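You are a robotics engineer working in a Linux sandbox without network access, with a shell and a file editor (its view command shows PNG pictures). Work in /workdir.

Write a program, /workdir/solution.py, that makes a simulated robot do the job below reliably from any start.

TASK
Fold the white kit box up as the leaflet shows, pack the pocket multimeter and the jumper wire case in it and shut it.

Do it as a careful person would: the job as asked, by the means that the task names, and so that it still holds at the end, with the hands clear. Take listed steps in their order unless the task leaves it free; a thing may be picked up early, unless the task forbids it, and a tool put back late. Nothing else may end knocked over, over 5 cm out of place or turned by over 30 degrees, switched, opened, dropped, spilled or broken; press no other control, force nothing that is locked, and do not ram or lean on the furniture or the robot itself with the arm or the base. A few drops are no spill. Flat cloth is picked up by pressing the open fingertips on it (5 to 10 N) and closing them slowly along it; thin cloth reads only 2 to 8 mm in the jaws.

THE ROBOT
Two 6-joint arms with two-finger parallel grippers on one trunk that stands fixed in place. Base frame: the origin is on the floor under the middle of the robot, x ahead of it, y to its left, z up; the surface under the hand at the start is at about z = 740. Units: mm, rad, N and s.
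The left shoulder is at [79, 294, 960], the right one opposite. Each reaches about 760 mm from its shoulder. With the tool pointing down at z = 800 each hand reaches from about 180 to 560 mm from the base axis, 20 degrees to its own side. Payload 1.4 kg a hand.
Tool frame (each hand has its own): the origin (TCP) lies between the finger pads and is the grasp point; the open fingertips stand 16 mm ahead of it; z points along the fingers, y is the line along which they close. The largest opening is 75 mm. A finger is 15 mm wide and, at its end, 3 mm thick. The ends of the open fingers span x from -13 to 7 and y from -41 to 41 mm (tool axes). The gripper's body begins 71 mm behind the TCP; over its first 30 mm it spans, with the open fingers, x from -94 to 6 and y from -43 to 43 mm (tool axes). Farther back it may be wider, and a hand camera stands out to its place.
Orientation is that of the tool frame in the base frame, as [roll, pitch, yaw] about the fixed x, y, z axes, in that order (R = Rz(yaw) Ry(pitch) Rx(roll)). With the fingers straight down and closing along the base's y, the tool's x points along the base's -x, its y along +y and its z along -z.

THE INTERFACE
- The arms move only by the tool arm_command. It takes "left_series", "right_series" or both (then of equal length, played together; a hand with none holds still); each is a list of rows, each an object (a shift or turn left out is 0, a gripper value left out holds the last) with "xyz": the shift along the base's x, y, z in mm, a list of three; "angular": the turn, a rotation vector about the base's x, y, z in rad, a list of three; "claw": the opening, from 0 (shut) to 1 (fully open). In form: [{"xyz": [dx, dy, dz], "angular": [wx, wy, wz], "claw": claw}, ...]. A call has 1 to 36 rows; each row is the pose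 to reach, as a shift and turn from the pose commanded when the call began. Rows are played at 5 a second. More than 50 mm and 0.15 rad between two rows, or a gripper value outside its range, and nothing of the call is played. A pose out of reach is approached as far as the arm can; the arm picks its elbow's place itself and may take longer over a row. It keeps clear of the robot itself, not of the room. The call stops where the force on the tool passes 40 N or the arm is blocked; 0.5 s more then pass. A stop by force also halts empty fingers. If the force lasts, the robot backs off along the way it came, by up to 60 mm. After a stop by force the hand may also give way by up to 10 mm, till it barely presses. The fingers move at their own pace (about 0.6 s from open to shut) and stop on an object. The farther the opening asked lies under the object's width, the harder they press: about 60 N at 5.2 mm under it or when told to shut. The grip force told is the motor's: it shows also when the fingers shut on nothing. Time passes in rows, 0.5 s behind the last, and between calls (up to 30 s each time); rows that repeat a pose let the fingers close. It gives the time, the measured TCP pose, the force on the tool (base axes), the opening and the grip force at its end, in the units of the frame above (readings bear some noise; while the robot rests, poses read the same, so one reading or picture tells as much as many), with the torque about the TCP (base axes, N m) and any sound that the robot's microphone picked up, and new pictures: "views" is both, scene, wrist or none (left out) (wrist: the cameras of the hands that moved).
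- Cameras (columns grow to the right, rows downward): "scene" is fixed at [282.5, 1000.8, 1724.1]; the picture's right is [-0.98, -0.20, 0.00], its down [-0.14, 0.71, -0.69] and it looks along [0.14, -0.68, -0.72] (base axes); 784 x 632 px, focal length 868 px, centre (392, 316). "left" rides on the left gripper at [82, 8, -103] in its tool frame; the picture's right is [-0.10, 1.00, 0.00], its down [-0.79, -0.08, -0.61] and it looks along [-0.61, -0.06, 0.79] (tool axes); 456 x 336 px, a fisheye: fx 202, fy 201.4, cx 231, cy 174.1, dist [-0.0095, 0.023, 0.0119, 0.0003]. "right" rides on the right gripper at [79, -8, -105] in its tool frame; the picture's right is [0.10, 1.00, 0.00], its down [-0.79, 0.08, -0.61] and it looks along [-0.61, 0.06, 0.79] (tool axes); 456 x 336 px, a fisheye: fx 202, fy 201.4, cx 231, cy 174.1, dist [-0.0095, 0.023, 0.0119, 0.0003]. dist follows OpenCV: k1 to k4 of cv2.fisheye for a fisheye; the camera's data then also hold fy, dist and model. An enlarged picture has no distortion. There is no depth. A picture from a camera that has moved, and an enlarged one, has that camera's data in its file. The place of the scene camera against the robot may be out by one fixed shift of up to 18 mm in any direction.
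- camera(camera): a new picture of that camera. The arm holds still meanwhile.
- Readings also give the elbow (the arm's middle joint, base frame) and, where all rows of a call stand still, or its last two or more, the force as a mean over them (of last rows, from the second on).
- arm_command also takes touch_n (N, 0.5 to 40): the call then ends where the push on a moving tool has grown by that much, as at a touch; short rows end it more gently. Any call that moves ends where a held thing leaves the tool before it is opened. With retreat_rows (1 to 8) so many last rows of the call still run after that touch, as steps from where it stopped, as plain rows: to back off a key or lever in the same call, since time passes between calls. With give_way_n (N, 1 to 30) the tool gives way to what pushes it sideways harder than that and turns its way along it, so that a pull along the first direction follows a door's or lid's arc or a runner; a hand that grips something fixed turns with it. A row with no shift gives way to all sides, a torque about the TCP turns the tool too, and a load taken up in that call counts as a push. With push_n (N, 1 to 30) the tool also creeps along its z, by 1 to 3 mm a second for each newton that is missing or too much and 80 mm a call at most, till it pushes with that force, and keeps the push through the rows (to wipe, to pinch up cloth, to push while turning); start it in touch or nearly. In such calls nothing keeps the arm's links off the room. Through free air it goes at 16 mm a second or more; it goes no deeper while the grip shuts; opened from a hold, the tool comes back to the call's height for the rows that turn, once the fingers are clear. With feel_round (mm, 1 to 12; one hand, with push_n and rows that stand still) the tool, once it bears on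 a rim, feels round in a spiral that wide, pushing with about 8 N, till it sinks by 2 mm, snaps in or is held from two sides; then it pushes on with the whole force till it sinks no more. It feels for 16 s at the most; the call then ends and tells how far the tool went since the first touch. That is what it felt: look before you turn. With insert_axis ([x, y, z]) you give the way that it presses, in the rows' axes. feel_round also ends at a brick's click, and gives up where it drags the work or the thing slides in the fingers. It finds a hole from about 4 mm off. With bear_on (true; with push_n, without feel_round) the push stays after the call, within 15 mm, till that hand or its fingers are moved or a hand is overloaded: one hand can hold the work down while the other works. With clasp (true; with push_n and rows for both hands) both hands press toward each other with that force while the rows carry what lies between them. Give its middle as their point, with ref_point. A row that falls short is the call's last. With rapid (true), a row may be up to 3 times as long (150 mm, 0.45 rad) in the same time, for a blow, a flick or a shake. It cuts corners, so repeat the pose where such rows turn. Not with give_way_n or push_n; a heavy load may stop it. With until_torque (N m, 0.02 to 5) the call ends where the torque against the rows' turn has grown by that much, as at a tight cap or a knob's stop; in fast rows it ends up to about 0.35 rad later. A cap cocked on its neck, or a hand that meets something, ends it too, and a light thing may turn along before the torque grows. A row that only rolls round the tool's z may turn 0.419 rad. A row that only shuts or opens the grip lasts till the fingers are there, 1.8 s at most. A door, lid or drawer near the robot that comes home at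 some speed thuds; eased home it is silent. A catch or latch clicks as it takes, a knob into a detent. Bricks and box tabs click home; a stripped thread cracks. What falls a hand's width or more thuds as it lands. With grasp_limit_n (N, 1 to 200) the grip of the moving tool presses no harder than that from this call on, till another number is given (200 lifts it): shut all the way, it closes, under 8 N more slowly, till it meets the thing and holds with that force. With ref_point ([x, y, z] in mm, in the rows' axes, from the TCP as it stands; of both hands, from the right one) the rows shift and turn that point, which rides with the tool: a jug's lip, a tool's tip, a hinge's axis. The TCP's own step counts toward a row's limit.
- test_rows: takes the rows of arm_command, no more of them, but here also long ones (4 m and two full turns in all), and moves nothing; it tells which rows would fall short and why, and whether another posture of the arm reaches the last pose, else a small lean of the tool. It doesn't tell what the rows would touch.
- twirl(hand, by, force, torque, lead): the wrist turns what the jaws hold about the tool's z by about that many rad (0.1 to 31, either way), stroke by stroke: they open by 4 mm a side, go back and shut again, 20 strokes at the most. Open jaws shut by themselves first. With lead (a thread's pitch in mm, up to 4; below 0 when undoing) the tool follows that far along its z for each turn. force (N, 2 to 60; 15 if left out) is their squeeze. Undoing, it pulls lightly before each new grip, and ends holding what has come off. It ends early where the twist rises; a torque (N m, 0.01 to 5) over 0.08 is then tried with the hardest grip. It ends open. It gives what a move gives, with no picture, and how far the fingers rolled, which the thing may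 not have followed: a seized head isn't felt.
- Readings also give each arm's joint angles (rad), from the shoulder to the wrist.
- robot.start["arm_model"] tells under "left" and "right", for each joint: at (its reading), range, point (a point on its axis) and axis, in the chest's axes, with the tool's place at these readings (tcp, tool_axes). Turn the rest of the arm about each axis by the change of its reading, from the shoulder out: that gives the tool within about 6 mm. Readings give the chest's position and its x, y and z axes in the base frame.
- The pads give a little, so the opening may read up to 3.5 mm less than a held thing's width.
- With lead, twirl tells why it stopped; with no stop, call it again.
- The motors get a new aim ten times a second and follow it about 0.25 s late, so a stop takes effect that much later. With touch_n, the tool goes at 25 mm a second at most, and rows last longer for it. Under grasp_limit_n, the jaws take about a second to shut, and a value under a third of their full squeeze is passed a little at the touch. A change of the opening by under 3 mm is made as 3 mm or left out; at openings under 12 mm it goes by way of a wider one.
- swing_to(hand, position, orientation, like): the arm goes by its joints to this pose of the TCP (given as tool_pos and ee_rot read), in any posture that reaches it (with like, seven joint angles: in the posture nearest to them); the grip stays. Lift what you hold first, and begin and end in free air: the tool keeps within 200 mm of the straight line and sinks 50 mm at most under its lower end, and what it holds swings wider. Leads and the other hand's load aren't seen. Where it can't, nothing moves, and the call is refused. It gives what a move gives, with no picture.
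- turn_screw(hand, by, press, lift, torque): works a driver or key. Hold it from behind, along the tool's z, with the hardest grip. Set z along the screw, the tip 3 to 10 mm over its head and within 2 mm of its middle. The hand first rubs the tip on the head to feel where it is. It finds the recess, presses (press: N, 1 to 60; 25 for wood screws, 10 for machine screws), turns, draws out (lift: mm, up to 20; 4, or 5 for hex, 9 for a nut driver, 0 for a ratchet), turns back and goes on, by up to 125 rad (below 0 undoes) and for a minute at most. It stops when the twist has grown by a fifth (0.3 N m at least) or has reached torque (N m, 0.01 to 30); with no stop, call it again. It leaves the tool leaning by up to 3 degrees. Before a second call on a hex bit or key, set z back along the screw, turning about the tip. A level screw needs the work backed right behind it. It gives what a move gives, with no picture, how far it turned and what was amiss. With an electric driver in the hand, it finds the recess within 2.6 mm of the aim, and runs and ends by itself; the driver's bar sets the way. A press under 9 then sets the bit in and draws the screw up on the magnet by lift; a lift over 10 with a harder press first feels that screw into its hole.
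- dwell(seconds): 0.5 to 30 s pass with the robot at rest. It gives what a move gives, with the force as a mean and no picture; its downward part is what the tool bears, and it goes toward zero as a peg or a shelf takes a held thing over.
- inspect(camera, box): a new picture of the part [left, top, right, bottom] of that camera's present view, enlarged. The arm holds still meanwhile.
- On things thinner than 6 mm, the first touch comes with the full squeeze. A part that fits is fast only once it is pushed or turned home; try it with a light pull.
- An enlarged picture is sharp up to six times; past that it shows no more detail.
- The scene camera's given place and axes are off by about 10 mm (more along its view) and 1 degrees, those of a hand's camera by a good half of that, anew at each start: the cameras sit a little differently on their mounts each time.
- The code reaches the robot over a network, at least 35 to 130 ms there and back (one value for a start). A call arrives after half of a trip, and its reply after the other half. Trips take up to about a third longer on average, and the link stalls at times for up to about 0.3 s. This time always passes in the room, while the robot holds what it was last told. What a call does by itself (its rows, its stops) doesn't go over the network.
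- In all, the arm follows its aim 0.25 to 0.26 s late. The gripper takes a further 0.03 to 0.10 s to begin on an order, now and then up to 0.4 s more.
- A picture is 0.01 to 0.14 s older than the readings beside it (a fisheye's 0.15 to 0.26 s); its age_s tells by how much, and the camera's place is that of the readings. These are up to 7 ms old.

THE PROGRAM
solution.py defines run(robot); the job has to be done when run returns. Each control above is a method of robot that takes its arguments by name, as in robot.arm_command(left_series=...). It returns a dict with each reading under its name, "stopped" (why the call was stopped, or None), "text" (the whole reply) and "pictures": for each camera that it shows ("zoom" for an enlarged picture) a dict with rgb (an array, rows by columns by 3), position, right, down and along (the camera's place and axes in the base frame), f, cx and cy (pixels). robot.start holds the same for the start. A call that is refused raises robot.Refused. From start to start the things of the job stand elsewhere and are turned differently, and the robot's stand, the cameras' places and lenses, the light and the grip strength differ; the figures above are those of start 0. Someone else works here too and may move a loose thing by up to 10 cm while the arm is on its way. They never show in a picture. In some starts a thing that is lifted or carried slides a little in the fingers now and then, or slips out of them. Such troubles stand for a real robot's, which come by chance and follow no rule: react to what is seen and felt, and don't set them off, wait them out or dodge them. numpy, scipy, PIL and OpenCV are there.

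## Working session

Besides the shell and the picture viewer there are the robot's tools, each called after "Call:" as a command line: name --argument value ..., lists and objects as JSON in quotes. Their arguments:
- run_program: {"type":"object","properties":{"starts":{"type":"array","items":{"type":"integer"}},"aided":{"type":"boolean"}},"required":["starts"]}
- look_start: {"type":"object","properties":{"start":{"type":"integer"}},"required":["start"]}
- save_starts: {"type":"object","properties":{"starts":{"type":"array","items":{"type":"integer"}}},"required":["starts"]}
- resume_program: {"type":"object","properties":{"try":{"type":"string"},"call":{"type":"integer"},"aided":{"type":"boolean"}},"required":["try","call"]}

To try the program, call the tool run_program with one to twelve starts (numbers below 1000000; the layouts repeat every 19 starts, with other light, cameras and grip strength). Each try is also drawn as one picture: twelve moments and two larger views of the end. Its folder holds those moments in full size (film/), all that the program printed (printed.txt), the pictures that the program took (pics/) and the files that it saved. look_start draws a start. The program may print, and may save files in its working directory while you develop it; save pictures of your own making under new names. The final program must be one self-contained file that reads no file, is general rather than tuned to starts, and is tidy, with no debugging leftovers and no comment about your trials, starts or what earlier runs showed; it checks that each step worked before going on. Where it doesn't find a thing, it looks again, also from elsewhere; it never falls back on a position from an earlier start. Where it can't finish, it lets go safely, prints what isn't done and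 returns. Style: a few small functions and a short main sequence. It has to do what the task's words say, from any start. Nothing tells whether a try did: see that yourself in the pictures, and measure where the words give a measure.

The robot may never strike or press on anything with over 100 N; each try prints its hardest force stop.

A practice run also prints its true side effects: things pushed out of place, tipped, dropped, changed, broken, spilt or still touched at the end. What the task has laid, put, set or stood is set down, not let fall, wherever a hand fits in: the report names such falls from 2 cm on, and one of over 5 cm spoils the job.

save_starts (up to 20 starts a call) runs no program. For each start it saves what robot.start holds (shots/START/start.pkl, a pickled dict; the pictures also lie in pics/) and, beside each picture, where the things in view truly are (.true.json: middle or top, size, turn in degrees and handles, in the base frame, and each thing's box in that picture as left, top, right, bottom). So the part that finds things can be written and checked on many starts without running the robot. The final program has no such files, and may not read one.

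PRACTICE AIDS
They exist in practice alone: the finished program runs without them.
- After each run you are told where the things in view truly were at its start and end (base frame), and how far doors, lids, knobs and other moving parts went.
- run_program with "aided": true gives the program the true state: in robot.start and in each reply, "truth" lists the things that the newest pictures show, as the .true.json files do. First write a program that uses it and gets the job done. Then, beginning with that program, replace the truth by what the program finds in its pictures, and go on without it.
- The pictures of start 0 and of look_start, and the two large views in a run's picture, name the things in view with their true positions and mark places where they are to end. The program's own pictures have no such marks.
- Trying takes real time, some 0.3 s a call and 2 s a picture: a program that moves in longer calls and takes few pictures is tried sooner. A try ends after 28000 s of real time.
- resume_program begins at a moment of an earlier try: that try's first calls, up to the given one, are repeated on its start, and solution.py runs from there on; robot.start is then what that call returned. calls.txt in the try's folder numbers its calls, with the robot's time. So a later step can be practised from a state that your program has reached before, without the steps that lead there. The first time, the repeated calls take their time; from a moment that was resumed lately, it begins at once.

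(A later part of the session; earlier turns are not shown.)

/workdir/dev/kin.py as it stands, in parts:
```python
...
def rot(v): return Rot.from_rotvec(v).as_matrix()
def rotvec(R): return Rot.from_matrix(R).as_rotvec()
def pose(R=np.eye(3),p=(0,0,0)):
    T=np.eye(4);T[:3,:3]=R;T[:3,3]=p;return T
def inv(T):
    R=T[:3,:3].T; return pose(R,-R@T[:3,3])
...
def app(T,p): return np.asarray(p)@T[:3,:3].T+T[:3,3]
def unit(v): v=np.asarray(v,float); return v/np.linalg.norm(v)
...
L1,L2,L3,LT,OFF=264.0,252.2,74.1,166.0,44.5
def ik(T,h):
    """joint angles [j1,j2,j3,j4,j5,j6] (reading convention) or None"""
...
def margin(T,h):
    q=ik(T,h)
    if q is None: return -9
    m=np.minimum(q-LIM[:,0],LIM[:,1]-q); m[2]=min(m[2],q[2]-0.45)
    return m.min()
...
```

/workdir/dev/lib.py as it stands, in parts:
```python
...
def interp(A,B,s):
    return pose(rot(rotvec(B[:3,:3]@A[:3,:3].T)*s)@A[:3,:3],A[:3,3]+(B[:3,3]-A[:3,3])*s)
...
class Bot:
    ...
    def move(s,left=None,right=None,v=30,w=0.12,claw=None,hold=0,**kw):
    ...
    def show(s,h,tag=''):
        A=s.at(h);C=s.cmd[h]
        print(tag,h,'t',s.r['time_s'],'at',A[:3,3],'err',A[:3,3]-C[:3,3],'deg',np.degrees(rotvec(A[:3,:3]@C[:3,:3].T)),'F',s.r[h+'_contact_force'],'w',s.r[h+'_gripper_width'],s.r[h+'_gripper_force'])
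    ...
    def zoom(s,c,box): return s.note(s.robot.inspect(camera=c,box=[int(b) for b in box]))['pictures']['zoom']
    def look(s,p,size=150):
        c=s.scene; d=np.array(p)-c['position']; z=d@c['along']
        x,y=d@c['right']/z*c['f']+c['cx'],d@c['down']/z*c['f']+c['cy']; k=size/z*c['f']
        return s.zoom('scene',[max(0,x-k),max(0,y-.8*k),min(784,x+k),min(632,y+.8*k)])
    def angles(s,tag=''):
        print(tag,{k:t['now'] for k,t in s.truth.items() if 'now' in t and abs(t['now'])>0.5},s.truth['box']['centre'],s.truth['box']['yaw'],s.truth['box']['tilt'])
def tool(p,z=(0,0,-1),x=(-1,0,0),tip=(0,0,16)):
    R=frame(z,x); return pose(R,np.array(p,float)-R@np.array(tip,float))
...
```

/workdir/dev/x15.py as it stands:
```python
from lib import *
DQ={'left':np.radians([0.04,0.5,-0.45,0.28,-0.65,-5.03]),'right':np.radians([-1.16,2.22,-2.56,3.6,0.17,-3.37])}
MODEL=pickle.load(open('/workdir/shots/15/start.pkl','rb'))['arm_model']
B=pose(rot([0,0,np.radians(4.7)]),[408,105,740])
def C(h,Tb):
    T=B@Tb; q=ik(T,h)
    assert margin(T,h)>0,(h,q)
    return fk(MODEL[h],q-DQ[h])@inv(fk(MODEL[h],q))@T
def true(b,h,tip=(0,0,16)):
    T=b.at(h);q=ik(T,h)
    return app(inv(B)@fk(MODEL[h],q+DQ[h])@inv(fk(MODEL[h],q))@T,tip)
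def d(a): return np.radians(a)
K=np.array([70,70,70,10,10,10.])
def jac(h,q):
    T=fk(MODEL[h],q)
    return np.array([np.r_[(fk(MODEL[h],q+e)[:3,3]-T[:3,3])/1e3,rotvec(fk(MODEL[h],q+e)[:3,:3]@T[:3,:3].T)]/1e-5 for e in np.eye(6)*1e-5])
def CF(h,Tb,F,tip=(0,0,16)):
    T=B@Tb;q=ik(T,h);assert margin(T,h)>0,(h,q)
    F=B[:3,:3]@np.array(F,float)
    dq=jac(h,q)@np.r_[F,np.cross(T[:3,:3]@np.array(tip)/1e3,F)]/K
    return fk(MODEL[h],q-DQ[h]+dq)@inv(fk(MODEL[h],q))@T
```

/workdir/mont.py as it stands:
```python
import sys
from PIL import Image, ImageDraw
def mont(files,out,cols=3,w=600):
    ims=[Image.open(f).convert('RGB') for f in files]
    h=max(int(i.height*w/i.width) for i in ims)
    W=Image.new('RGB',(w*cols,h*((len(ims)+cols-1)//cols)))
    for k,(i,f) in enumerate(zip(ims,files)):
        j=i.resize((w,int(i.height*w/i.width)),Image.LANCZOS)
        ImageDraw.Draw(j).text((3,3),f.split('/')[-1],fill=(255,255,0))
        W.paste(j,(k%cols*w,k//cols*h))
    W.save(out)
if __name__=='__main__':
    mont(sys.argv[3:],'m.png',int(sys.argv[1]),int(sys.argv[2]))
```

Call:
run_program --starts '[15]' --aided true

```text
start 15: the program ran to its end; ended at 39 s after 29 calls; force stops 0; side effects: kit box is still touched; picture: runs/009_start15/film.png
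truly, at the start (base frame, mm): white kit box middle [408.0, 105.0, 741.0], turned 5.0 degrees; pocket multimeter middle [339.0, -268.0, 751.0], turned -165.0 degrees; white kit box inside top [408.0, 107.0, 743.0], turned 5.0 degrees; jumper wire case middle [467.0, -211.0, 749.0], turned 131.0 degrees; white kit box inner wall middle [421.0, -53.0, 741.0], turned to 0.0 degrees (shut 90.0, open 0.0); white kit box wall top middle [419.0, -26.0, 741.0], turned to -0.0 degrees (shut 90.0, open 0.0); white kit box left front ear middle [297.0, -12.0, 741.0], turned to -0.0 degrees (shut 90.0, open 0.0); white kit box lid flap middle [383.0, 405.0, 741.0], turned to 0.0 degrees (shut 90.0, open 0.0); white kit box front wall middle [417.0, 0.0, 741.0], turned to -0.0 degrees (shut 90.0, open 0.0); white kit box left lid wing middle [281.0, 304.0, 741.0], turned to 0.0 degrees (shut 90.0, open 0.0); white kit box lid middle [391.0, 310.0, 741.0], turned to 0.0 degrees (shut 90.0, open 0.0); white kit box right front ear middle [537.0, 8.0, 741.0], turned to -0.0 degrees (shut 90.0, open 0.0); white kit box left back ear middle [280.0, 200.0, 741.0], turned to 0.0 degrees (shut 90.0, open 0.0); white kit box left side middle [288.0, 95.0, 741.0], turned to 0.0 degrees (shut 90.0, open 0.0); white kit box right lid wing middle [501.0, 322.0, 741.0], turned to 0.0 degrees (shut 90.0, open 0.0); white kit box back wall middle [399.0, 210.0, 741.0], turned to -0.0 degrees (shut 90.0, open 0.0)
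truly, at the end (base frame, mm): white kit box middle [410.0, 107.0, 741.0], turned 3.0 degrees; pocket multimeter middle [339.0, -268.0, 751.0], turned -165.0 degrees; white kit box inside top [410.0, 109.0, 743.0], turned 3.0 degrees; jumper wire case middle [467.0, -211.0, 749.0], turned 131.0 degrees; white kit box front wall middle [417.0, 2.0, 741.0], turned to 0.0 degrees (shut 90.0, open 0.0); white kit box left back ear middle [284.0, 204.0, 742.0], turned to -0.0 degrees (shut 90.0, open 0.0); white kit box left side middle [290.0, 100.0, 742.0], turned to 0.3 degrees (shut 90.0, open 0.0); white kit box right front ear middle [537.0, 7.0, 742.0], turned to 0.0 degrees (shut 90.0, open 0.0); white kit box wall top middle [418.0, -25.0, 742.0], turned to -0.0 degrees (shut 90.0, open 0.0); white kit box right side middle [530.0, 114.0, 741.0], turned to 0.0 degrees (shut 90.0, open 0.0); white kit box inner wall middle [420.0, -51.0, 742.0], turned to -0.0 degrees (shut 90.0, open 0.0); white kit box back wall middle [404.0, 212.0, 741.0], turned to 0.0 degrees (shut 90.0, open 0.0); white kit box left lid wing middle [288.0, 308.0, 742.0], turned to 0.0 degrees (shut 90.0, open 0.0); white kit box left front ear middle [297.0, -7.0, 742.0], turned to 0.0 degrees (shut 90.0, open 0.0); white kit box right back ear middle [524.0, 219.0, 742.0], turned to 0.0 degrees (shut 90.0, open 0.0); white kit box lid middle [398.0, 312.0, 742.0], turned to -0.0 degrees (shut 90.0, open 0.0)
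truly, parts that move: white kit box inner wall turns from 90 (shut) to 0 (open) degrees: 0 at the start, 0 to 0 on the way, -0 at the end; white kit box wall top turns from 90 (shut) to 0 (open) degrees: -0 at the start, -0 to -0 on the way, -0 at the end; white kit box left front ear turns from 90 (shut) to 0 (open) degrees: -0 at the start, -0 to -0 on the way, 0 at the end; white kit box lid flap turns from 90 (shut) to 0 (open) degrees: 0 at the start, 0 to 0 on the way, 0 at the end; white kit box front wall turns from 90 (shut) to 0 (open) degrees: -0 at the start, -0 to -0 on the way, 0 at the end; white kit box left lid wing turns from 90 (shut) to 0 (open) degrees: 0 at the start, 0 to 0 on the way, 0 at the end; white kit box lid turns from 90 (shut) to 0 (open) degrees: 0 at the start, 0 to 0 on the way, -0 at the end; white kit box right front ear turns from 90 (shut) to 0 (open) degrees: -0 at the start, -0 to -0 on the way, 0 at the end
 right t 9.2 at [458.5  60.  759.8] err [27.2 40.4 72.5] deg [11.5 -3.7 -0.1] F [1.7, 0.9, 15.3] w 0.0 36.9
 left t 11.8 at [283.3 150.8 766.2] err [-1.7 -1.9  0.4] deg [-0.3 -0.2  0.1] F [-1.3, 0.4, 5.0] w 74.9 0.0
(-144, 1) left t 14.7 at [289.6 150.7 767.5] err [-11.8   1.9  -3.7] deg [ 0.2  2.4 -0. ] F [-2.1, -0.5, 0.2] w 75.0 0.1
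[-143.4   52.3    1.5] [-1.37, -0.68, -1.2]
 {'left side': 0.9} [408.0, 105.0, 741.0] 5.0 0
(-143, 1) left t 17.9 at [291.1 151.3 767.1] err [-29.6   8.4 -11.9] deg [ 0.9  6.9 -0.4] F [-4.8, -0.1, -0.3] w 75.0 0.5
[-141.9   52.6    1.2] [-5.2, 0.17, -0.69]
 {} [408.0, 105.0, 741.0] 5.0 0
(-143, 1) left t 20.4 at [292.3 152.4 767.4] err [-40.3  13.2 -17.6] deg [ 1.7  9.7 -0.5] F [-6.5, -0.7, -0.7] w 75.0 0.4
[-140.6   53.7    1.4] [-6.45, 0.27, -1.07]
 {'left side': 0.6} [409.0, 106.0, 741.0] 4.0 0
(-143, 1) left t 21.8 at [292.8 152.9 767.8] err [-41.5  14.1 -19.5] deg [ 2.1  9.9 -0.6] F [-6.6, 1.0, -0.4] w 75.0 0.0
[-139.9   54.4    1.6] [-5.86, -0.61, -0.95]
 {'left side': 0.9} [409.0, 106.0, 741.0] 4.0 0
(-143, 3) left t 23.3 at [293.4 153.5 769.7] err [-41.3  14.8 -20.4] deg [ 2.1 10.  -0.7] F [-6.6, -0.3, -1.6] w 75.0 0.4
[-139.3   54.9    3.6] [-6.24, -0.1, -2.7]
 {'left side': 3.1} [410.0, 106.0, 741.0] 4.0 0
(-143, 6) left t 24.7 at [294.2 154.7 772.4] err [-40.4  15.8 -20.7] deg [ 2.5  9.7 -0.6] F [-5.6, 1.4, -2.2] w 75.0 0.2
[-138.2   56.2    6.1] [-5.92, 1.11, -2.27]
 {'left side': 6.2} [410.0, 107.0, 741.0] 3.0 0
(-142, 10) left t 26.4 at [329.2 141.1 793.2] err [-6.3  1.9 -4. ] deg [-0.1  1.1  0.2] F [-0.9, 0.2, 1.1] w 75.0 0.1
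[-100.3   37.7   22.9] [-0.34, 0.2, -0.53]
 {} [410.0, 107.0, 741.0] 3.0 0
(-140, 17) left t 28.2 at [330.6 141.3 798.3] err [ 0.2 -0.3 -1.3] deg [ 0.1 -0.4 -0. ] F [1.2, -0.1, -0.9] w 75.0 0.1
[-99.   38.2  28.1] [0.78, -0.89, -0.53]
 {} [410.0, 107.0, 741.0] 3.0 0
(-136, 25) left t 29.9 at [326.1 144.4 801.7] err [-1.2  0.1 -1.5] deg [ 0.1 -0.1  0.1] F [1.0, 0.2, -0.9] w 75.0 0.2
[-104.2   42.    32.4] [0.33, -0.02, -0.89]
 {} [410.0, 107.0, 741.0] 3.0 0
(-125, 30) left t 33.3 at [307.4 154.8 795.8] err [-0.4  0.1  0.1] deg [ 0.1 -0.2 -0.1] F [-0.5, 0.7, -1.2] w 75.0 0.1
[-125.3   55.2   30. ] [-1.25, 1.36, 0.25]
 {} [410.0, 107.0, 741.0] 3.0 0
(-110, 30) left t 36.0 at [322.3 157.1 796.5] err [-0.4  1.1  0.7] deg [ 0.2 -0.3  0.2] F [-0.2, -0.1, 0.0] w 75.0 0.0
[-110.1   56.1   30.6] [-1.23, 0.57, 0.79]
 {} [410.0, 107.0, 741.0] 3.0 0
 {} [410.0, 107.0, 741.0] 3.0 0
```

```bash
cd /workdir; python3 mont.py 3 500 $(ls runs/009_start15/pics/*zoom.png | head -8 | tail -6)
```

```text
(no output)
```

View /workdir/m.png

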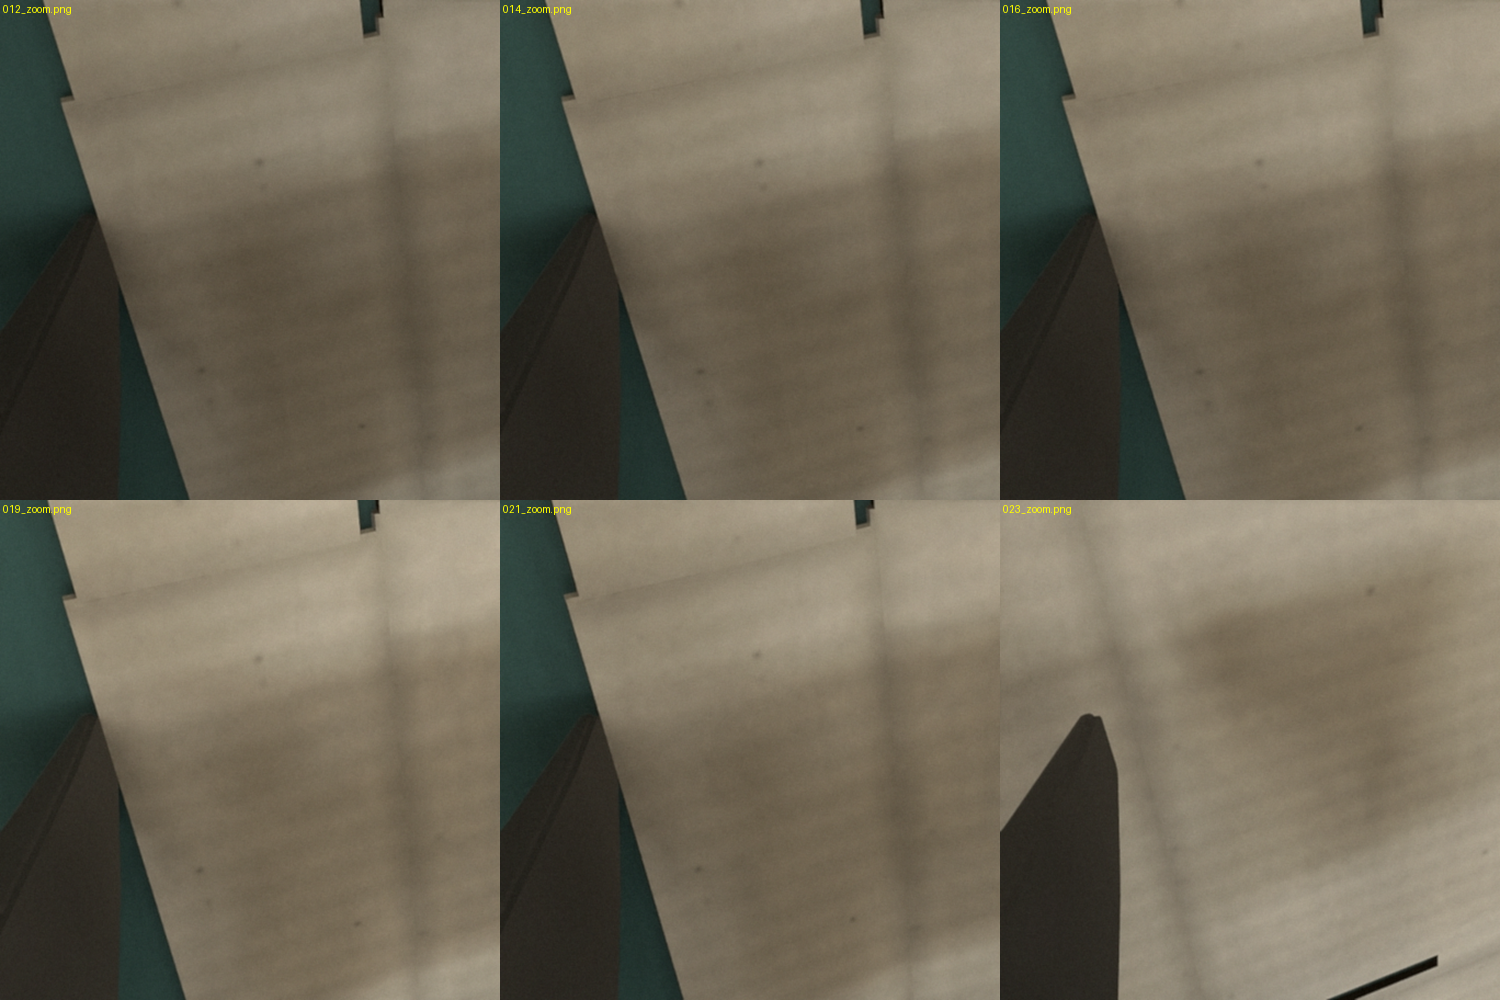

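```bash
cd /workdir; cat > solution.py <<'EOF'
import sys; sys.path.insert(0,'/workdir/dev')
from x15 import *
def run(robot):
    b=Bot(robot); b.scene=robot.start['pictures']['scene']
    W=62
    def Lh(phi,z=3,f=0,at=W/2,u=-86):
        a=-d(phi)
        T=tool([u,0,z],(np.sin(a),0,-np.cos(a)),(0,1,0),tip=(-1,W/2,16))
        return CF('left',T,(0,0,-f),(-1,at,16))
    b.move(left=Lh(-3,80),v=45,claw=W/75)
    b.move(left=[Lh(-3,10),Lh(-3,3)],v=10,hold=2); b.show('left')
    b.zoom('left',[130,110,330,260])
    b.move(left=Lh(-3,3,10,10),v=6,w=.03,hold=2); b.show('left')
    b.zoom('left',[130,110,330,260])
    b.move(left=Lh(-3,3,22,W/2-4),v=6,w=.03,hold=2); b.show('left')
    b.move(left=b.cmd['left'],claw=0,hold=8,grasp_limit_n=10); b.show('left')
    b.zoom('left',[130,110,330,260]); b.angles()
    for phi in (0,3,6,10,15,20,30,40,50):
        b.move(left=Lh(phi,3,22),v=6,w=.03,hold=2); b.show('left',phi); print(true(b,'left',(-1,b.r['left_gripper_width']/2,16)),b.r.get('left_mean force'),b.r['left_moment'])
        b.zoom('left',[130,110,330,260]); b.angles()
    b.move(left=b.cmd['left'],claw=1,hold=4); b.look([330,100,760]); b.angles()
EOF
```

```text
(no output)
```

Call:
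run_program --starts '[15]' --aided true

```text
start 15: the program crashed; ended at 31 s after 24 calls; force stops 0; side effects: kit box is still touched; picture: runs/010_start15/film.png
truly, at the start (base frame, mm): white kit box middle [408.0, 105.0, 741.0], turned 5.0 degrees; pocket multimeter middle [339.0, -268.0, 751.0], turned -165.0 degrees; white kit box inside top [408.0, 107.0, 743.0], turned 5.0 degrees; jumper wire case middle [467.0, -211.0, 749.0], turned 131.0 degrees; white kit box inner wall middle [421.0, -53.0, 741.0], turned to 0.0 degrees (shut 90.0, open 0.0); white kit box wall top middle [419.0, -26.0, 741.0], turned to -0.0 degrees (shut 90.0, open 0.0); white kit box left front ear middle [297.0, -12.0, 741.0], turned to -0.0 degrees (shut 90.0, open 0.0); white kit box lid flap middle [383.0, 405.0, 741.0], turned to 0.0 degrees (shut 90.0, open 0.0); white kit box front wall middle [417.0, 0.0, 741.0], turned to -0.0 degrees (shut 90.0, open 0.0); white kit box left lid wing middle [281.0, 304.0, 741.0], turned to 0.0 degrees (shut 90.0, open 0.0); white kit box lid middle [391.0, 310.0, 741.0], turned to 0.0 degrees (shut 90.0, open 0.0); white kit box right front ear middle [537.0, 8.0, 741.0], turned to -0.0 degrees (shut 90.0, open 0.0); white kit box left back ear middle [280.0, 200.0, 741.0], turned to 0.0 degrees (shut 90.0, open 0.0); white kit box left side middle [288.0, 95.0, 741.0], turned to 0.0 degrees (shut 90.0, open 0.0); white kit box right lid wing middle [501.0, 322.0, 741.0], turned to 0.0 degrees (shut 90.0, open 0.0); white kit box back wall middle [399.0, 210.0, 741.0], turned to -0.0 degrees (shut 90.0, open 0.0)
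truly, at the end (base frame, mm): white kit box middle [407.0, 105.0, 741.0], turned 5.0 degrees; pocket multimeter middle [339.0, -268.0, 751.0], turned -165.0 degrees; white kit box inside top [407.0, 107.0, 743.0], turned 5.0 degrees; jumper wire case middle [467.0, -211.0, 749.0], turned 131.0 degrees; white kit box left side middle [288.0, 95.0, 747.0], turned to 14.4 degrees (shut 90.0, open 0.0); white kit box left back ear middle [280.0, 200.0, 747.0], turned to 0.1 degrees (shut 90.0, open 0.0); white kit box left front ear middle [297.0, -12.0, 747.0], turned to 0.0 degrees (shut 90.0, open 0.0); white kit box back wall middle [399.0, 210.0, 741.0], turned to 0.1 degrees (shut 90.0, open 0.0); white kit box front wall middle [416.0, 0.0, 742.0], turned to 0.0 degrees (shut 90.0, open 0.0); white kit box wall top middle [418.0, -27.0, 742.0], turned to -0.0 degrees (shut 90.0, open 0.0); white kit box inner wall middle [420.0, -53.0, 742.0], turned to -0.0 degrees (shut 90.0, open 0.0); white kit box right side middle [527.0, 115.0, 742.0], turned to 0.0 degrees (shut 90.0, open 0.0); white kit box left lid wing middle [280.0, 304.0, 742.0], turned to 0.0 degrees (shut 90.0, open 0.0); white kit box lid middle [390.0, 310.0, 742.0], turned to -0.1 degrees (shut 90.0, open 0.0); white kit box right back ear middle [518.0, 219.0, 742.0], turned to 0.1 degrees (shut 90.0, open 0.0); white kit box right front ear middle [536.0, 8.0, 742.0], turned to -0.0 degrees (shut 90.0, open 0.0)
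truly, parts that move: white kit box inner wall turns from 90 (shut) to 0 (open) degrees: 0 at the start, 0 to 0 on the way, -0 at the end; white kit box wall top turns from 90 (shut) to 0 (open) degrees: -0 at the start, -0 to -0 on the way, -0 at the end; white kit box left front ear turns from 90 (shut) to 0 (open) degrees: -0 at the start, -0 to -0 on the way, 0 at the end; white kit box lid flap turns from 90 (shut) to 0 (open) degrees: 0 at the start, 0 to 0 on the way, 0 at the end; white kit box front wall turns from 90 (shut) to 0 (open) degrees: -0 at the start, -0 to -0 on the way, 0 at the end; white kit box left lid wing turns from 90 (shut) to 0 (open) degrees: 0 at the start, 0 to 0 on the way, 0 at the end; white kit box lid turns from 90 (shut) to 0 (open) degrees: 0 at the start, -0.1 to 0 on the way, -0.1 at the end; white kit box right front ear turns from 90 (shut) to 0 (open) degrees: -0 at the start, -0 to -0 on the way, -0 at the end
] deg [-0.2 -9.3 -0.3] F [-1.7, -0.9, 24.1] w 56.8 11.0
[-90.4   0.1  -0.3] [-1.02, -0.63, 23.41] [0.08, -0.84, -0.04]
 {'left side': 2.2} [408.0, 105.0, 741.0] 5.0 0
3 left t 20.2 at [287.9  97.6 758.5] err [ 31.4 -10.7  31.9] deg [ 0.3 -8.7 -0.2] F [-2.1, -0.7, 23.0] w 56.6 9.9
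[-90.1   0.1  -0.2] [-2.16, -0.39, 23.22] [0.12, -0.87, -0.1]
 {'left side': 5.1} [408.0, 105.0, 741.0] 5.0 0
6 left t 21.7 at [289.3  97.4 760.3] err [26.5 -8.6 33.1] deg [ 0.9 -6.9 -0.1] F [-1.1, -2.3, 22.9] w 56.6 9.7
[-89.8  -0.2  -0.1] [-1.18, -0.36, 22.75] [0.15, -0.88, 0.06]
 {'left side': 9.3} [408.0, 105.0, 741.0] 5.0 0
10 left t 23.1 at [290.9  97.7 762.3] err [19.1 -5.4 34.9] deg [ 1.4 -5.3  0.3] F [-1.0, -0.7, 22.5] w 56.2 7.6
[-89.6   0.    0. ] [-1.61, -0.28, 22.41] [0.02, -0.86, 0.03]
 {'left side': 13.9} [408.0, 105.0, 741.0] 5.0 0
15 left t 25.3 at [293.3  98.2 764.9] err [ 9.8 -1.4 38.5] deg [ 1.8 -2.9  0.8] F [-1.9, 0.5, 23.5] w 55.7 9.1
[-89.3   0.2   0.4] [-1.84, -0.21, 21.95] [0.07, -0.81, -0.05]
 {'left side': 20.0} [408.0, 105.0, 741.0] 5.0 0
20 left t 27.0 at [295.9  98.1 767.4] err [ 0.3  1.7 43.3] deg [ 2.6 -0.2  1.3] F [-0.9, -0.2, 22.6] w 55.2 6.4
[-89.2  -0.1   0.7] [-1.38, 0.17, 22.35] [-0.03, -0.69, -0.01]
 {'left side': 26.3} [408.0, 105.0, 741.0] 5.0 0
30 left t 29.0 at [301.7  99.1 770.5] err [-17.6   7.9  55.1] deg [4.  4.7 2.6] F [-0.5, -0.6, 22.2] w 53.4 6.5
[-88.8   0.2   0.5] [-1.02, -0.16, 21.68] [0.03, -0.5, 0.01]
 {'left side': 38.3} [408.0, 105.0, 741.0] 5.0 0
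40 left t 31.2 at [318.2  99.2 762.6] err [-21.9  11.3  60.7] deg [5.3 7.3 2.7] F [0.5, 2.3, 20.6] w 18.1 0.1
[-90.6  -1.3   0.9] [0.17, 0.79, 20.16] [0.04, -0.04, -0.06]
 {'left side': 14.4} [407.0, 105.0, 741.0] 5.0 0
Traceback (most recent call last):
  File "solution.py", line 19, in run
    b.move(left=Lh(phi,3,22),v=6,w=.03,hold=2); b.show('left',phi); print(true(b,'left',(-1,b.r['left_gripper_width']/2,16)),b.r.get('left_mean force'),b.r['left_moment'])
                ~~^^^^^^^^^^
  File "solution.py", line 9, in Lh
    return CF('left',T,(0,0,-f),(-1,at,16))
  File "/workdir/dev/x15.py", line 18, in CF
    T=B@Tb;q=ik(T,h);assert margin(T,h)>0,(h,q)
                            ^^^^^^^^^^^^^
AssertionError: ('left', array([ 0.5,  1.3,  1. ,  1.7,  1.1, -1.1]))
```

```bash
cd /workdir; cat > solution.py <<'EOF'
import sys; sys.path.insert(0,'/workdir/dev')
from x15 import *
import time
def run(robot):
    b=Bot(robot)
    rng=np.random.default_rng(1)
    b.move(left=tool([330,220,900]),right=tool([330,-220,900]),v=45)
    def rows(h,P): 
        A=b.cmd[h]
        return [{'xyz':list(map(float,B[:3,3]-A[:3,3])),'angular':list(map(float,rotvec(B[:3,:3]@A[:3,:3].T)))} for B in P]
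    out=[];t0=time.time()
    for k in range(700):
        if k==350: b.move(left=b.cmd['left'],right=b.cmd['right'],claw=0,hold=4)
        while True:
            c=np.array([rng.uniform(280,450),rng.uniform(-60,60),rng.uniform(770,900)])
            P={}
            for h,s in (('left',1),('right',-1)):
                R=rot(rng.normal(0,.45,3)*[1,1,0]+[-s*.25,0,0])@rot([0,0,rng.uniform(-2.2,2.2)])
                e=c+rng.normal(0,1,3)*[60,0,35]+[0,-s*15,0]
                P[h]=[tool(e+[0,s*y,0],R@[0,0,-1],R@[-1,0,0]) for y in (170,0)]
            if all(margin(T,h)>.05 for h in H for T in P[h]+[interp(*P[h],.5)]): break
        try: r=robot.test_rows(left_series=rows('left',P['left']),right_series=rows('right',P['right']))
        except robot.Refused as e: print(e); continue
        out.append((P,r['text'],k>=350))
        if k<12: print(r)
    print(time.time()-t0)
    pickle.dump(out,open('coll.pkl','wb'))
EOF
```

```text
(no output)
```

Call:
run_program --starts '[15]'

```text
start 15: the program ran to its end; ended at 51 s after 702 calls; force stops 0; side effects: none; picture: runs/011_start15/film.png
truly, at the start (base frame, mm): white kit box middle [408.0, 105.0, 741.0], turned 5.0 degrees; pocket multimeter middle [339.0, -268.0, 751.0], turned -165.0 degrees; white kit box inside top [408.0, 107.0, 743.0], turned 5.0 degrees; jumper wire case middle [467.0, -211.0, 749.0], turned 131.0 degrees; white kit box inner wall middle [421.0, -53.0, 741.0], turned to 0.0 degrees (shut 90.0, open 0.0); white kit box wall top middle [419.0, -26.0, 741.0], turned to -0.0 degrees (shut 90.0, open 0.0); white kit box left front ear middle [297.0, -12.0, 741.0], turned to -0.0 degrees (shut 90.0, open 0.0); white kit box lid flap middle [383.0, 405.0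, 741.0], turned to 0.0 degrees (shut 90.0, open 0.0); white kit box front wall middle [417.0, 0.0, 741.0], turned to -0.0 degrees (shut 90.0, open 0.0); white kit box left lid wing middle [281.0, 304.0, 741.0], turned to 0.0 degrees (shut 90.0, open 0.0); white kit box lid middle [391.0, 310.0, 741.0], turned to 0.0 degrees (shut 90.0, open 0.0); white kit box right front ear middle [537.0, 8.0, 741.0], turned to -0.0 degrees (shut 90.0, open 0.0); white kit box left back ear middle [280.0, 200.0, 741.0], turned to 0.0 degrees (shut 90.0, open 0.0); white kit box left side middle [288.0, 95.0, 741.0], turned to 0.0 degrees (shut 90.0, open 0.0); white kit box right lid wing middle [501.0, 322.0, 741.0], turned to 0.0 degrees (shut 90.0, open 0.0); white kit box back wall middle [399.0, 210.0, 741.0], turned to -0.0 degrees (shut 90.0, open 0.0)
truly, at the end (base frame, mm): white kit box middle [408.0, 105.0, 741.0], turned 5.0 degrees; pocket multimeter middle [339.0, -268.0, 751.0], turned -165.0 degrees; white kit box inside top [408.0, 107.0, 743.0], turned 5.0 degrees; jumper wire case middle [467.0, -211.0, 749.0], turned 131.0 degrees; white kit box left back ear middle [280.0, 200.0, 741.0], turned to 0.0 degrees (shut 90.0, open 0.0); white kit box back wall middle [399.0, 210.0, 741.0], turned to -0.0 degrees (shut 90.0, open 0.0); white kit box left lid wing middle [281.0, 304.0, 741.0], turned to 0.0 degrees (shut 90.0, open 0.0); white kit box lid middle [391.0, 310.0, 741.0], turned to 0.0 degrees (shut 90.0, open 0.0); white kit box left side middle [288.0, 95.0, 741.0], turned to 0.0 degrees (shut 90.0, open 0.0); white kit box inner wall middle [421.0, -53.0, 741.0], turned to 0.0 degrees (shut 90.0, open 0.0); white kit box right back ear middle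 [519.0, 220.0, 741.0], turned to 0.0 degrees (shut 90.0, open 0.0); white kit box lid flap middle [383.0, 405.0, 741.0], turned to 0.0 degrees (shut 90.0, open 0.0); white kit box right lid wing middle [501.0, 322.0, 741.0], turned to 0.0 degrees (shut 90.0, open 0.0); white kit box left front ear middle [297.0, -12.0, 741.0], turned to -0.0 degrees (shut 90.0, open 0.0); white kit box wall top middle [419.0, -26.0, 741.0], turned to -0.0 degrees (shut 90.0, open 0.0); white kit box right side middle [528.0, 115.0, 741.0], turned to 0.0 degrees (shut 90.0, open 0.0)
truly, parts that move: white kit box inner wall turns from 90 (shut) to 0 (open) degrees: 0 at the start, 0 to 0 on the way, 0 at the end; white kit box wall top turns from 90 (shut) to 0 (open) degrees: -0 at the start, -0 to -0 on the way, -0 at the end; white kit box left front ear turns from 90 (shut) to 0 (open) degrees: -0 at the start, -0 to -0 on the way, -0 at the end; white kit box lid flap turns from 90 (shut) to 0 (open) degrees: 0 at the start, 0 to 0 on the way, 0 at the end; white kit box front wall turns from 90 (shut) to 0 (open) degrees: -0 at the start, -0 to -0 on the way, -0 at the end; white kit box left lid wing turns from 90 (shut) to 0 (open) degrees: 0 at the start, 0 to 0 on the way, 0 at the end; white kit box lid turns from 90 (shut) to 0 (open) degrees: 0 at the start, 0 to 0 on the way, 0 at the end; white kit box right front ear turns from 90 (shut) to 0 (open) degrees: -0 at the start, -0 to -0 on the way, -0 at the end
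f the arm reaches the last pose)', 'pictures': {}}
{'stopped': None, 'text': 'left hand would fall short: row 2 (row 2: the arm would meet the other arm; short by 98.0 mm and 0.0 rad; another posture of the arm reaches the last pose)\nright hand would fall short: row 2 (row 2: the arm would meet the other arm; short by 95.0 mm and 0.0 rad; another posture of the arm reaches the last pose)', 'left hand would fall short': 'row 2 (row 2: the arm would meet the other arm; short by 98.0 mm and 0.0 rad; another posture of the arm reaches the last pose)', 'right hand would fall short': 'row 2 (row 2: the arm would meet the other arm; short by 95.0 mm and 0.0 rad; another posture of the arm reaches the last pose)', 'pictures': {}}
{'stopped': None, 'text': 'every row is in reach', 'every row is in reach': '', 'pictures': {}}
{'stopped': None, 'text': 'every row is in reach', 'every row is in reach': '', 'pictures': {}}
{'stopped': None, 'text': 'left hand would fall short: row 2 (row 2: the arm would meet the other arm; short by 55.0 mm and 0.0 rad; another posture of the arm reaches the last pose)\nright hand would fall short: row 2 (row 2: the arm would meet the other arm; short by 54.0 mm and 0.0 rad; another posture of the arm reaches the last pose)', 'left hand would fall short': 'row 2 (row 2: the arm would meet the other arm; short by 55.0 mm and 0.0 rad; another posture of the arm reaches the last pose)', 'right hand would fall short': 'row 2 (row 2: the arm would meet the other arm; short by 54.0 mm and 0.0 rad; another posture of the arm reaches the last pose)', 'pictures': {}}
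{'stopped': None, 'text': 'every row is in reach', 'every row is in reach': '', 'pictures': {}}
{'stopped': None, 'text': 'left hand would fall short: row 2 (row 2: the arm would meet the other arm; short by 22.0 mm and 0.0 rad; another posture of the arm reaches the last pose)\nright hand would fall short: row 2 (row 2: the arm would meet the other arm; short by 23.0 mm and 0.0 rad; another posture of the arm reaches the last pose)', 'left hand would fall short': 'row 2 (row 2: the arm would meet the other arm; short by 22.0 mm and 0.0 rad; another posture of the arm reaches the last pose)', 'right hand would fall short': 'row 2 (row 2: the arm would meet the other arm; short by 23.0 mm and 0.0 rad; another posture of the arm reaches the last pose)', 'pictures': {}}
{'stopped': None, 'text': 'every row is in reach', 'every row is in reach': '', 'pictures': {}}
162.52143692970276
```

```bash
cd /workdir/dev; cat > collfit.py <<'EOF'
from x15 import *
import re
from scipy.optimize import least_squares
np.set_printoptions(precision=0)
D=pickle.load(open('../runs/011_start15/coll.pkl','rb'))
def frames(T,h):
    s=1 if h=='left' else -1
    x,z=T[:3,0],T[:3,2];W=T[:3,3]-LT*z-OFF*x;w=W-[60,300*s,960]
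    rad=unit([w[0],w[1],0]);n=np.array([-rad[1],rad[0],0]);dd=unit(z-(z@n)*n)
    q=ik(T,h);E=np.array([60,300*s,960])+rad*(20+L1*np.sin(q[1]))+np.array([0,0,L1*np.cos(q[1])])
    a=np.cross(dd,n); J4=W-L3*dd
    F4=pose(np.stack([a,n*s,dd],1),W)
    f=unit(J4-E);F3=pose(np.stack([np.cross(f,n),n*s,f],1),J4)
    return T,F4,F3
S=[]
for P,t,shut in D:
    m=re.findall(r'(left|right) hand would fall short: row (\d) \(row \d: ([^;]*); short by ([\d.]+) mm',t)
    if not m: S.append((0,shut,[frames(P[h][1],h) for h in H]));continue
    if len(m)==2 and all(k[1]=='2' and 'other arm' in k[2] for k in m) and abs(float(m[0][3])-float(m[1][3]))<8:
        S.append((1,shut,[frames(interp(P[h][1],P[h][0],float(k[3])/170),h) for h,k in zip(H,m)]))
print(len(S),sum(s[0] for s in S))
kind=np.array([s[0] for s in S]);shut=np.array([s[1] for s in S]);F=np.array([s[2] for s in S])
# frame, centre, radius, finger sign
sp=[(0,(0,3,5),8,1),(0,(-15,10,-25),18,1),(0,(-15,12,-50),20,1),(0,(-70,12,-55),15,1),(0,(0,-3,5),8,-1),(0,(-15,-10,-25),18,-1),(0,(-15,-12,-50),20,-1),(0,(-70,-12,-55),15,-1),
(0,(-15,25,-80),22,0),(0,(-15,-25,-80),22,0),(0,(-72,25,-80),22,0),(0,(-72,-25,-80),22,0),(0,(-44.5,0,-115),32,0),(0,(-44.5,0,-150),32,0),(0,(-44.5,0,-180),32,0),(0,(85,0,-110),20,0),(0,(30,0,-115),8,0),(0,(-85,0,-100),15,0),
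(1,(60,0,0),35,0),(1,(40,0,-40),30,0),(1,(0,15,-74),40,0),(1,(0,-15,-74),40,0),(2,(10,0,-60),38,0),(2,(30,0,-130),35,0)]
fr=np.array([s[0] for s in sp]);x0=np.array([[*s[1],s[2]] for s in sp],float);sg=np.array([s[3] for s in sp])
def dist(x,arg=False):
    x=x.reshape(-1,4)
    c=x[None,:,:3]+(~shut)[:,None,None]*sg[None,:,None]*np.array([0,37.5,0])
    Q=[np.einsum('nkij,nkj->nki',F[:,i][:,fr][...,:3,:3],c)+F[:,i][:,fr][...,:3,3] for i in (0,1)]
    d=np.linalg.norm(Q[0][:,:,None]-Q[1][:,None],axis=-1)-x[:,3][:,None]-x[:,3][None]
    d=d.reshape(len(d),-1)
    return (d.min(1),d.argmin(1)) if arg else d.min(1)
d0=dist(x0);print(np.percentile(d0[kind==1],[0,5,25,50,75,95,100]),np.percentile(d0[kind==0],[0,5,25]))
x0[:,3]+=np.median(d0[kind==1])/2
def res(x):
    d=dist(x);return np.r_[np.where(kind==1,d,np.minimum(d,0))/2,(x-x0.ravel())/10]
r=least_squares(res,x0.ravel(),loss='soft_l1')
d,a=dist(r.x,True);print(np.percentile(d[kind==1],[0,5,25,50,75,95,100]))
cnt=np.bincount(np.r_[a[kind==1]//len(sp),a[kind==1]%len(sp)],minlength=len(sp))
for s,v,c in zip(sp,r.x.reshape(-1,4),cnt): print(s,v,c)
pickle.dump((fr,r.x.reshape(-1,4),sg),open('spheres.pkl','wb'))
EOF
python3 collfit.py
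```

```text
561 237
[-39. -30. -21. -12.  -2.   8.  16.] [-65. -44. -21.]
[-19.  -9.  -2.   1.   3.   9.  28.]
(0, (0, 3, 5), 8, 1) [7. 6. 2. 8.] 11
(0, (-15, 10, -25), 18, 1) [-35.   8. -17.   7.] 13
(0, (-15, 12, -50), 20, 1) [-12.  33. -40.   5.] 10
(0, (-70, 12, -55), 15, 1) [-81.  29. -54.  11.] 30
(0, (0, -3, 5), 8, -1) [  8. -42.   9.   7.] 13
(0, (-15, -10, -25), 18, -1) [-20.   5. -32.   3.] 4
(0, (-15, -12, -50), 20, -1) [  6. -19. -49.   3.] 3
(0, (-70, -12, -55), 15, -1) [-86. -17. -55.  11.] 41
(0, (-15, 25, -80), 22, 0) [-13.  29. -83.   1.] 1
(0, (-15, -25, -80), 22, 0) [ -9. -32. -83.   7.] 18
(0, (-72, 25, -80), 22, 0) [-93.  45. -84.   5.] 11
(0, (-72, -25, -80), 22, 0) [-92. -47. -92.   6.] 22
(0, (-44.5, 0, -115), 32, 0) [ -31.  -10. -131.    3.] 3
(0, (-44.5, 0, -150), 32, 0) [ -44.    0. -155.   22.] 22
(0, (-44.5, 0, -180), 32, 0) [ -47.   -5. -186.   14.] 2
(0, (85, 0, -110), 20, 0) [  87.    2. -123.    8.] 29
(0, (30, 0, -115), 8, 0) [  34.    5. -116.   11.] 19
(0, (-85, 0, -100), 15, 0) [-95.   9. -95.   5.] 15
(1, (60, 0, 0), 35, 0) [79. -3. 13. 20.] 150
(1, (40, 0, -40), 30, 0) [ 36. -41. -38.   7.] 28
(1, (0, 15, -74), 40, 0) [ -2.  11. -74.   2.] 0
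(1, (0, -15, -74), 40, 0) [ -6. -34. -72.  16.] 24
(2, (10, 0, -60), 38, 0) [ -6. -19. -52.   8.] 3
(2, (30, 0, -130), 35, 0) [  19.  -23. -127.   18.] 2
```

```bash
cd /workdir/dev; cat > body.py <<'EOF'
from kin import *
from scipy.spatial import ConvexHull
import itertools
def frames(T,h):
    s=1 if h=='left' else -1
    x,z=T[:3,0],T[:3,2];W=T[:3,3]-LT*z-OFF*x;w=W-[60,300*s,960]
    rad=unit([w[0],w[1],0]);n=np.array([-rad[1],rad[0],0]);dd=unit(z-(z@n)*n)
    q=ik(T,h);E=np.array([60,300*s,960])+rad*(20+L1*np.sin(q[1]))+np.array([0,0,L1*np.cos(q[1])])
    a=np.cross(dd,n); J4=W-L3*dd
    f=unit(J4-E)
    return T,pose(np.stack([a,-n,dd],1)*[1,1,1],W),pose(np.stack([np.cross(f,n),-n,f],1),J4)
def box(x0,x1,y0,y1,z0,z1): return np.array(list(itertools.product((x0,x1),(y0,y1),(z0,z1))),float)
def cyl(ax,c,r,a,b,n=10):
    t=np.arange(n)*2*np.pi/n;o=[i for i in range(3) if i!=ax];P=np.zeros((2,n,3))
    P[...,o[0]]=c[0]+r*np.cos(t);P[...,o[1]]=c[1]+r*np.sin(t);P[0,:,ax]=a;P[1,:,ax]=b
    return P.reshape(-1,3)
X0=dict(m=2,fy=22,fx=-94,px0=-94,px1=6,py=43,pz=-88,r6=29,a5=88,r5=30,y4a=-35,y4b=35,r4=30,cx=92,cz=-115,cr=13,bx=-95,a4=65,fw=25)
def parts(h,w,X=X0):
    s=1 if h=='left' else -1
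    out=[]
    for g in (1,-1):
        m=np.array([1,g,1]);o=np.array([0,w/2,0])
        out.append(('finger',0,(np.array([(-9,0,16),(6,0,16),(-9,3,16),(6,3,16),(6,0,-25),(6,13,-25),(-36,0,-25),(-36,10,-25)])+o)*m))
        out.append(('heel',0,(np.array([(6,0,-25),(6,13,-25),(-36,0,-25),(-36,10,-25),(X['fx'],0,-55),(X['fx'],X['fy'],-55),(6,X['fy'],-55),(6,0,-66),(6,X['fy'],-66),(X['fx'],0,-66),(X['fx'],X['fy'],-66)])+o)*m))
    out.append(('plate',0,box(X['px0'],X['px1'],-X['py'],X['py'],X['pz'],-71)))
    out.append(('motor',0,cyl(2,(-44.5,0),X['r6'],-195,-88)))
    out.append(('plug',0,box(X['bx'],-70,-12,12,-112,-88)))
    out.append(('stalk',0,box(-20,80,-4+4*s,4+4*s,X['cz']-4,X['cz']+4)))
    c=X['cr'];out.append(('cam',0,box(-c,c,-c,c,-c,c)@rot([0,-.66,0]).T+[X['cx'],8*s,X['cz']]))
    out.append(('m5',1,cyl(0,(0,0),X['r5'],30,X['a5'])))
    out.append(('m4',1,cyl(1,(0,-74),X['r4'],X['y4a'],X['y4b'])))
    out.append(('link4',1,box(20,X['a4'],-25,25,-65,-25)))
    out.append(('fore',2,box(-25,35,-X['fw'],X['fw'],-200,-20)))
    return out
def prep(P,step=12):
    out=[]
    for name,f,V in P:
        H=ConvexHull(V);pts=[V]
        for i,j in {tuple(sorted((t[k],t[(k+1)%3]))) for t in H.simplices for k in range(3)}:
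            n=int(np.linalg.norm(V[i]-V[j])/step)
            if n>1: pts.append(V[i]+(V[j]-V[i])*(np.arange(1,n)/n)[:,None])
        out.append((name,f,np.vstack(pts),np.unique(H.equations.round(5),axis=0),V.mean(0),np.linalg.norm(V-V.mean(0),axis=1).max()))
    return out
def gap(FA,PA,FB,PB):
    best=(60,'','')
    for a in PA:
        ca=app(FA[a[1]],a[4])
        for b in PB:
            if np.linalg.norm(ca-app(FB[b[1]],b[4]))-a[5]-b[5]>best[0]: continue
            M=inv(FB[b[1]])@FA[a[1]]
            d=min((app(M,a[2])@b[3][:,:3].T+b[3][:,3]).max(1).min(),(app(inv(M),b[2])@a[3][:,:3].T+a[3][:,3]).max(1).min())
            if d<best[0]: best=(d,a[0],b[0])
    return best
EOF
cat > collfit2.py <<'EOF'
from x15 import *
import re,body
from body import *
from collections import defaultdict
np.set_printoptions(precision=0)
D=pickle.load(open('../runs/011_start15/coll.pkl','rb'))
S=[]
for P,t,shut in D:
    m=re.findall(r'(left|right) hand would fall short: row (\d) \(row \d: ([^;]*); short by ([\d.]+) mm',t)
    if not m: S.append((0,shut,[frames(P[h][1],h) for h in H]));continue
    if len(m)==2 and all(k[1]=='2' and 'other arm' in k[2] for k in m) and abs(float(m[0][3])-float(m[1][3]))<8:
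        S.append((1,shut,[frames(interp(P[h][1],P[h][0],float(k[3])/170),h) for h,k in zip(H,m)]))
PP={(h,s):prep(parts(h,0 if s else 75)) for h in H for s in (0,1)}
for kind in (1,0):
    acc=defaultdict(list)
    for k,shut,F in S:
        if k!=kind: continue
        g=gap(F[0],PP['left',shut],F[1],PP['right',shut])
        if kind or g[0]<0: acc[tuple(sorted(g[1:]))].append(g[0])
    for k in sorted(acc): print(k,np.sort(acc[k]))
    print()
EOF
python3 collfit2.py
```

```text
('cam', 'finger') [ 4. 10.]
('cam', 'heel') [-9. -7.  7.  8.]
('cam', 'link4') [-17.]
('cam', 'm4') [-9.]
('cam', 'm5') [-18. -16. -15. -15. -13. -12. -11.  -9.  -9.  -5.  -4.  -3.  -3.  -1.  -1.  -0.   2.   3.   5.   8.]
('cam', 'motor') [-23. -22. -22. -21. -19. -17. -13. -11.  -8.  -5.]
('cam', 'plate') [-10.  -8.  -8.]
('cam', 'stalk') [-11.  -4.  -3.  -2.]
('finger', 'heel') [-10. -10.  -9.  -9.  -9.  -7.  -7.  -6.  -2.   6.]
('finger', 'motor') [-17. -14. -13.  -2.]
('finger', 'plate') [-8. -6. -2. -2.  3.]
('finger', 'plug') [-10.]
('fore', 'fore') [-4. -2.]
('fore', 'm4') [-6.]
('fore', 'm5') [-0.  4.]
('heel', 'heel') [-10. -10. -10.  -9.  -8.  -8.  -8.  -7.  -6.  -6.  -2.   1.   9.]
('heel', 'link4') [-3.]
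('heel', 'm5') [-8. -5. -4. -3.  1.  2.  3.  3.  5.  8.  9.]
('heel', 'motor') [-26. -25. -24. -24. -24. -24. -22. -22. -21. -19. -16. -16. -16. -15. -13. -13. -13. -10. -10.  -9.  -2.   1.   1.]
('heel', 'plate') [-10. -10.  -9.  -9.  -8.  -8.  -8.  -8.  -8.  -8.  -7.  -6.  -6.  -5.  -5.  -1.   0.   5.   5.   6.]
('heel', 'plug') [-8. -7. -3.]
('heel', 'stalk') [-10.  -9.  -8.   0.]
('link4', 'm5') [-19.   8.]
('link4', 'plate') [4.]
('m4', 'm5') [-10.  -4.  -4.  -4.  -2.   0.   1.   4.   4.   4.   6.  14.  15.]
('m4', 'plate') [-1.]
('m5', 'm5') [-11. -11. -10.  -8.  -8.  -7.  -6.  -5.  -4.  -2.  -2.  -0.   7.   7.   7.   9.  11.]
('m5', 'motor') [-10.  -9.  -8.  -3.  10.]
('m5', 'plate') [-17. -14. -13. -12. -11. -10.  -8.  -8.  -6.  -3.  -3.  -3.   0.   2.   2.   2.   4.   6.   7.   7.]
('m5', 'plug') [-8. -6. -1.  2.]
('m5', 'stalk') [3.]
('motor', 'plate') [-22. -22. -22. -21. -16. -13. -12. -10.   7.]
('motor', 'plug') [-22.]
('motor', 'stalk') [-11.]
('plate', 'plate') [-8. -8. -8. -8. -8. -8. -8. -7. -6. -3. -1. -0.  6.]
('plate', 'stalk') [-8. -8.]
('plug', 'plug') [-10.]
('plug', 'stalk') [2.]

('cam', 'finger') [-9.]
('cam', 'heel') [-10.  -8.  -8.  -8.  -4.  -4.  -1.]
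('cam', 'm5') [-17. -12. -10.]
('cam', 'motor') [-21. -20. -19. -18. -15. -15. -15. -10.  -9.]
('cam', 'plate') [-12.  -9.  -9.  -8.  -7.  -7.  -7.  -5.  -5.  -5.  -1.  -0.]
('finger', 'finger') [-5. -4. -4. -3. -2. -2. -2.]
('finger', 'heel') [-10. -10. -10. -10. -10. -10.  -9.  -9.  -9.  -9.  -9.  -9.  -8.  -8.  -8.  -8.  -8.  -7.  -7.  -6.  -6.  -5.  -5.  -5.  -4.  -4.  -3.  -1.  -1.]
('finger', 'motor') [-22. -13.  -7.]
('finger', 'plate') [-8. -8. -8. -8. -8. -6. -3.]
('finger', 'stalk') [-0.]
('fore', 'fore') [-24. -22.]
('fore', 'link4') [-25. -25. -23. -20.  -6.  -1.]
('fore', 'm4') [-25. -18. -13.  -6.]
('fore', 'm5') [-25. -24. -24.]
('fore', 'motor') [-27.]
('heel', 'heel') [-11. -10. -10. -10. -10. -10. -10. -10. -10. -10. -10.  -9.  -9.  -9.  -9.  -9.  -8.  -8.  -8.  -8.  -8.  -6.  -5.  -3.  -1.]
('heel', 'motor') [-26. -21. -18. -17. -11. -11.  -9.  -8.]
('heel', 'plate') [-11. -10. -10. -10. -10.  -9.  -9.  -9.  -9.  -9.  -8.  -8.  -8.  -8.  -7.  -7.  -7.  -7.  -7.  -6.  -4.  -3.  -3.  -2.  -2.  -1.]
('heel', 'plug') [-5.]
('heel', 'stalk') [-10.  -9.  -8.  -3.  -2.]
('link4', 'm5') [-24.]
('link4', 'motor') [-27. -22. -15.]
('m4', 'm4') [-27. -25.]
('m4', 'motor') [-27.]
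('m4', 'plate') [-18.]
('m5', 'm5') [-20.]
('m5', 'motor') [-26. -25. -24. -11.]
('m5', 'plug') [-8.]
('motor', 'motor') [-27. -26. -24.]
('motor', 'plate') [-25. -24. -21. -20. -14. -13. -11.]
('motor', 'stalk') [-27. -22. -16. -11. -10.]
('plate', 'plate') [-8. -6.]
('plate', 'stalk') [-8. -4.]
```

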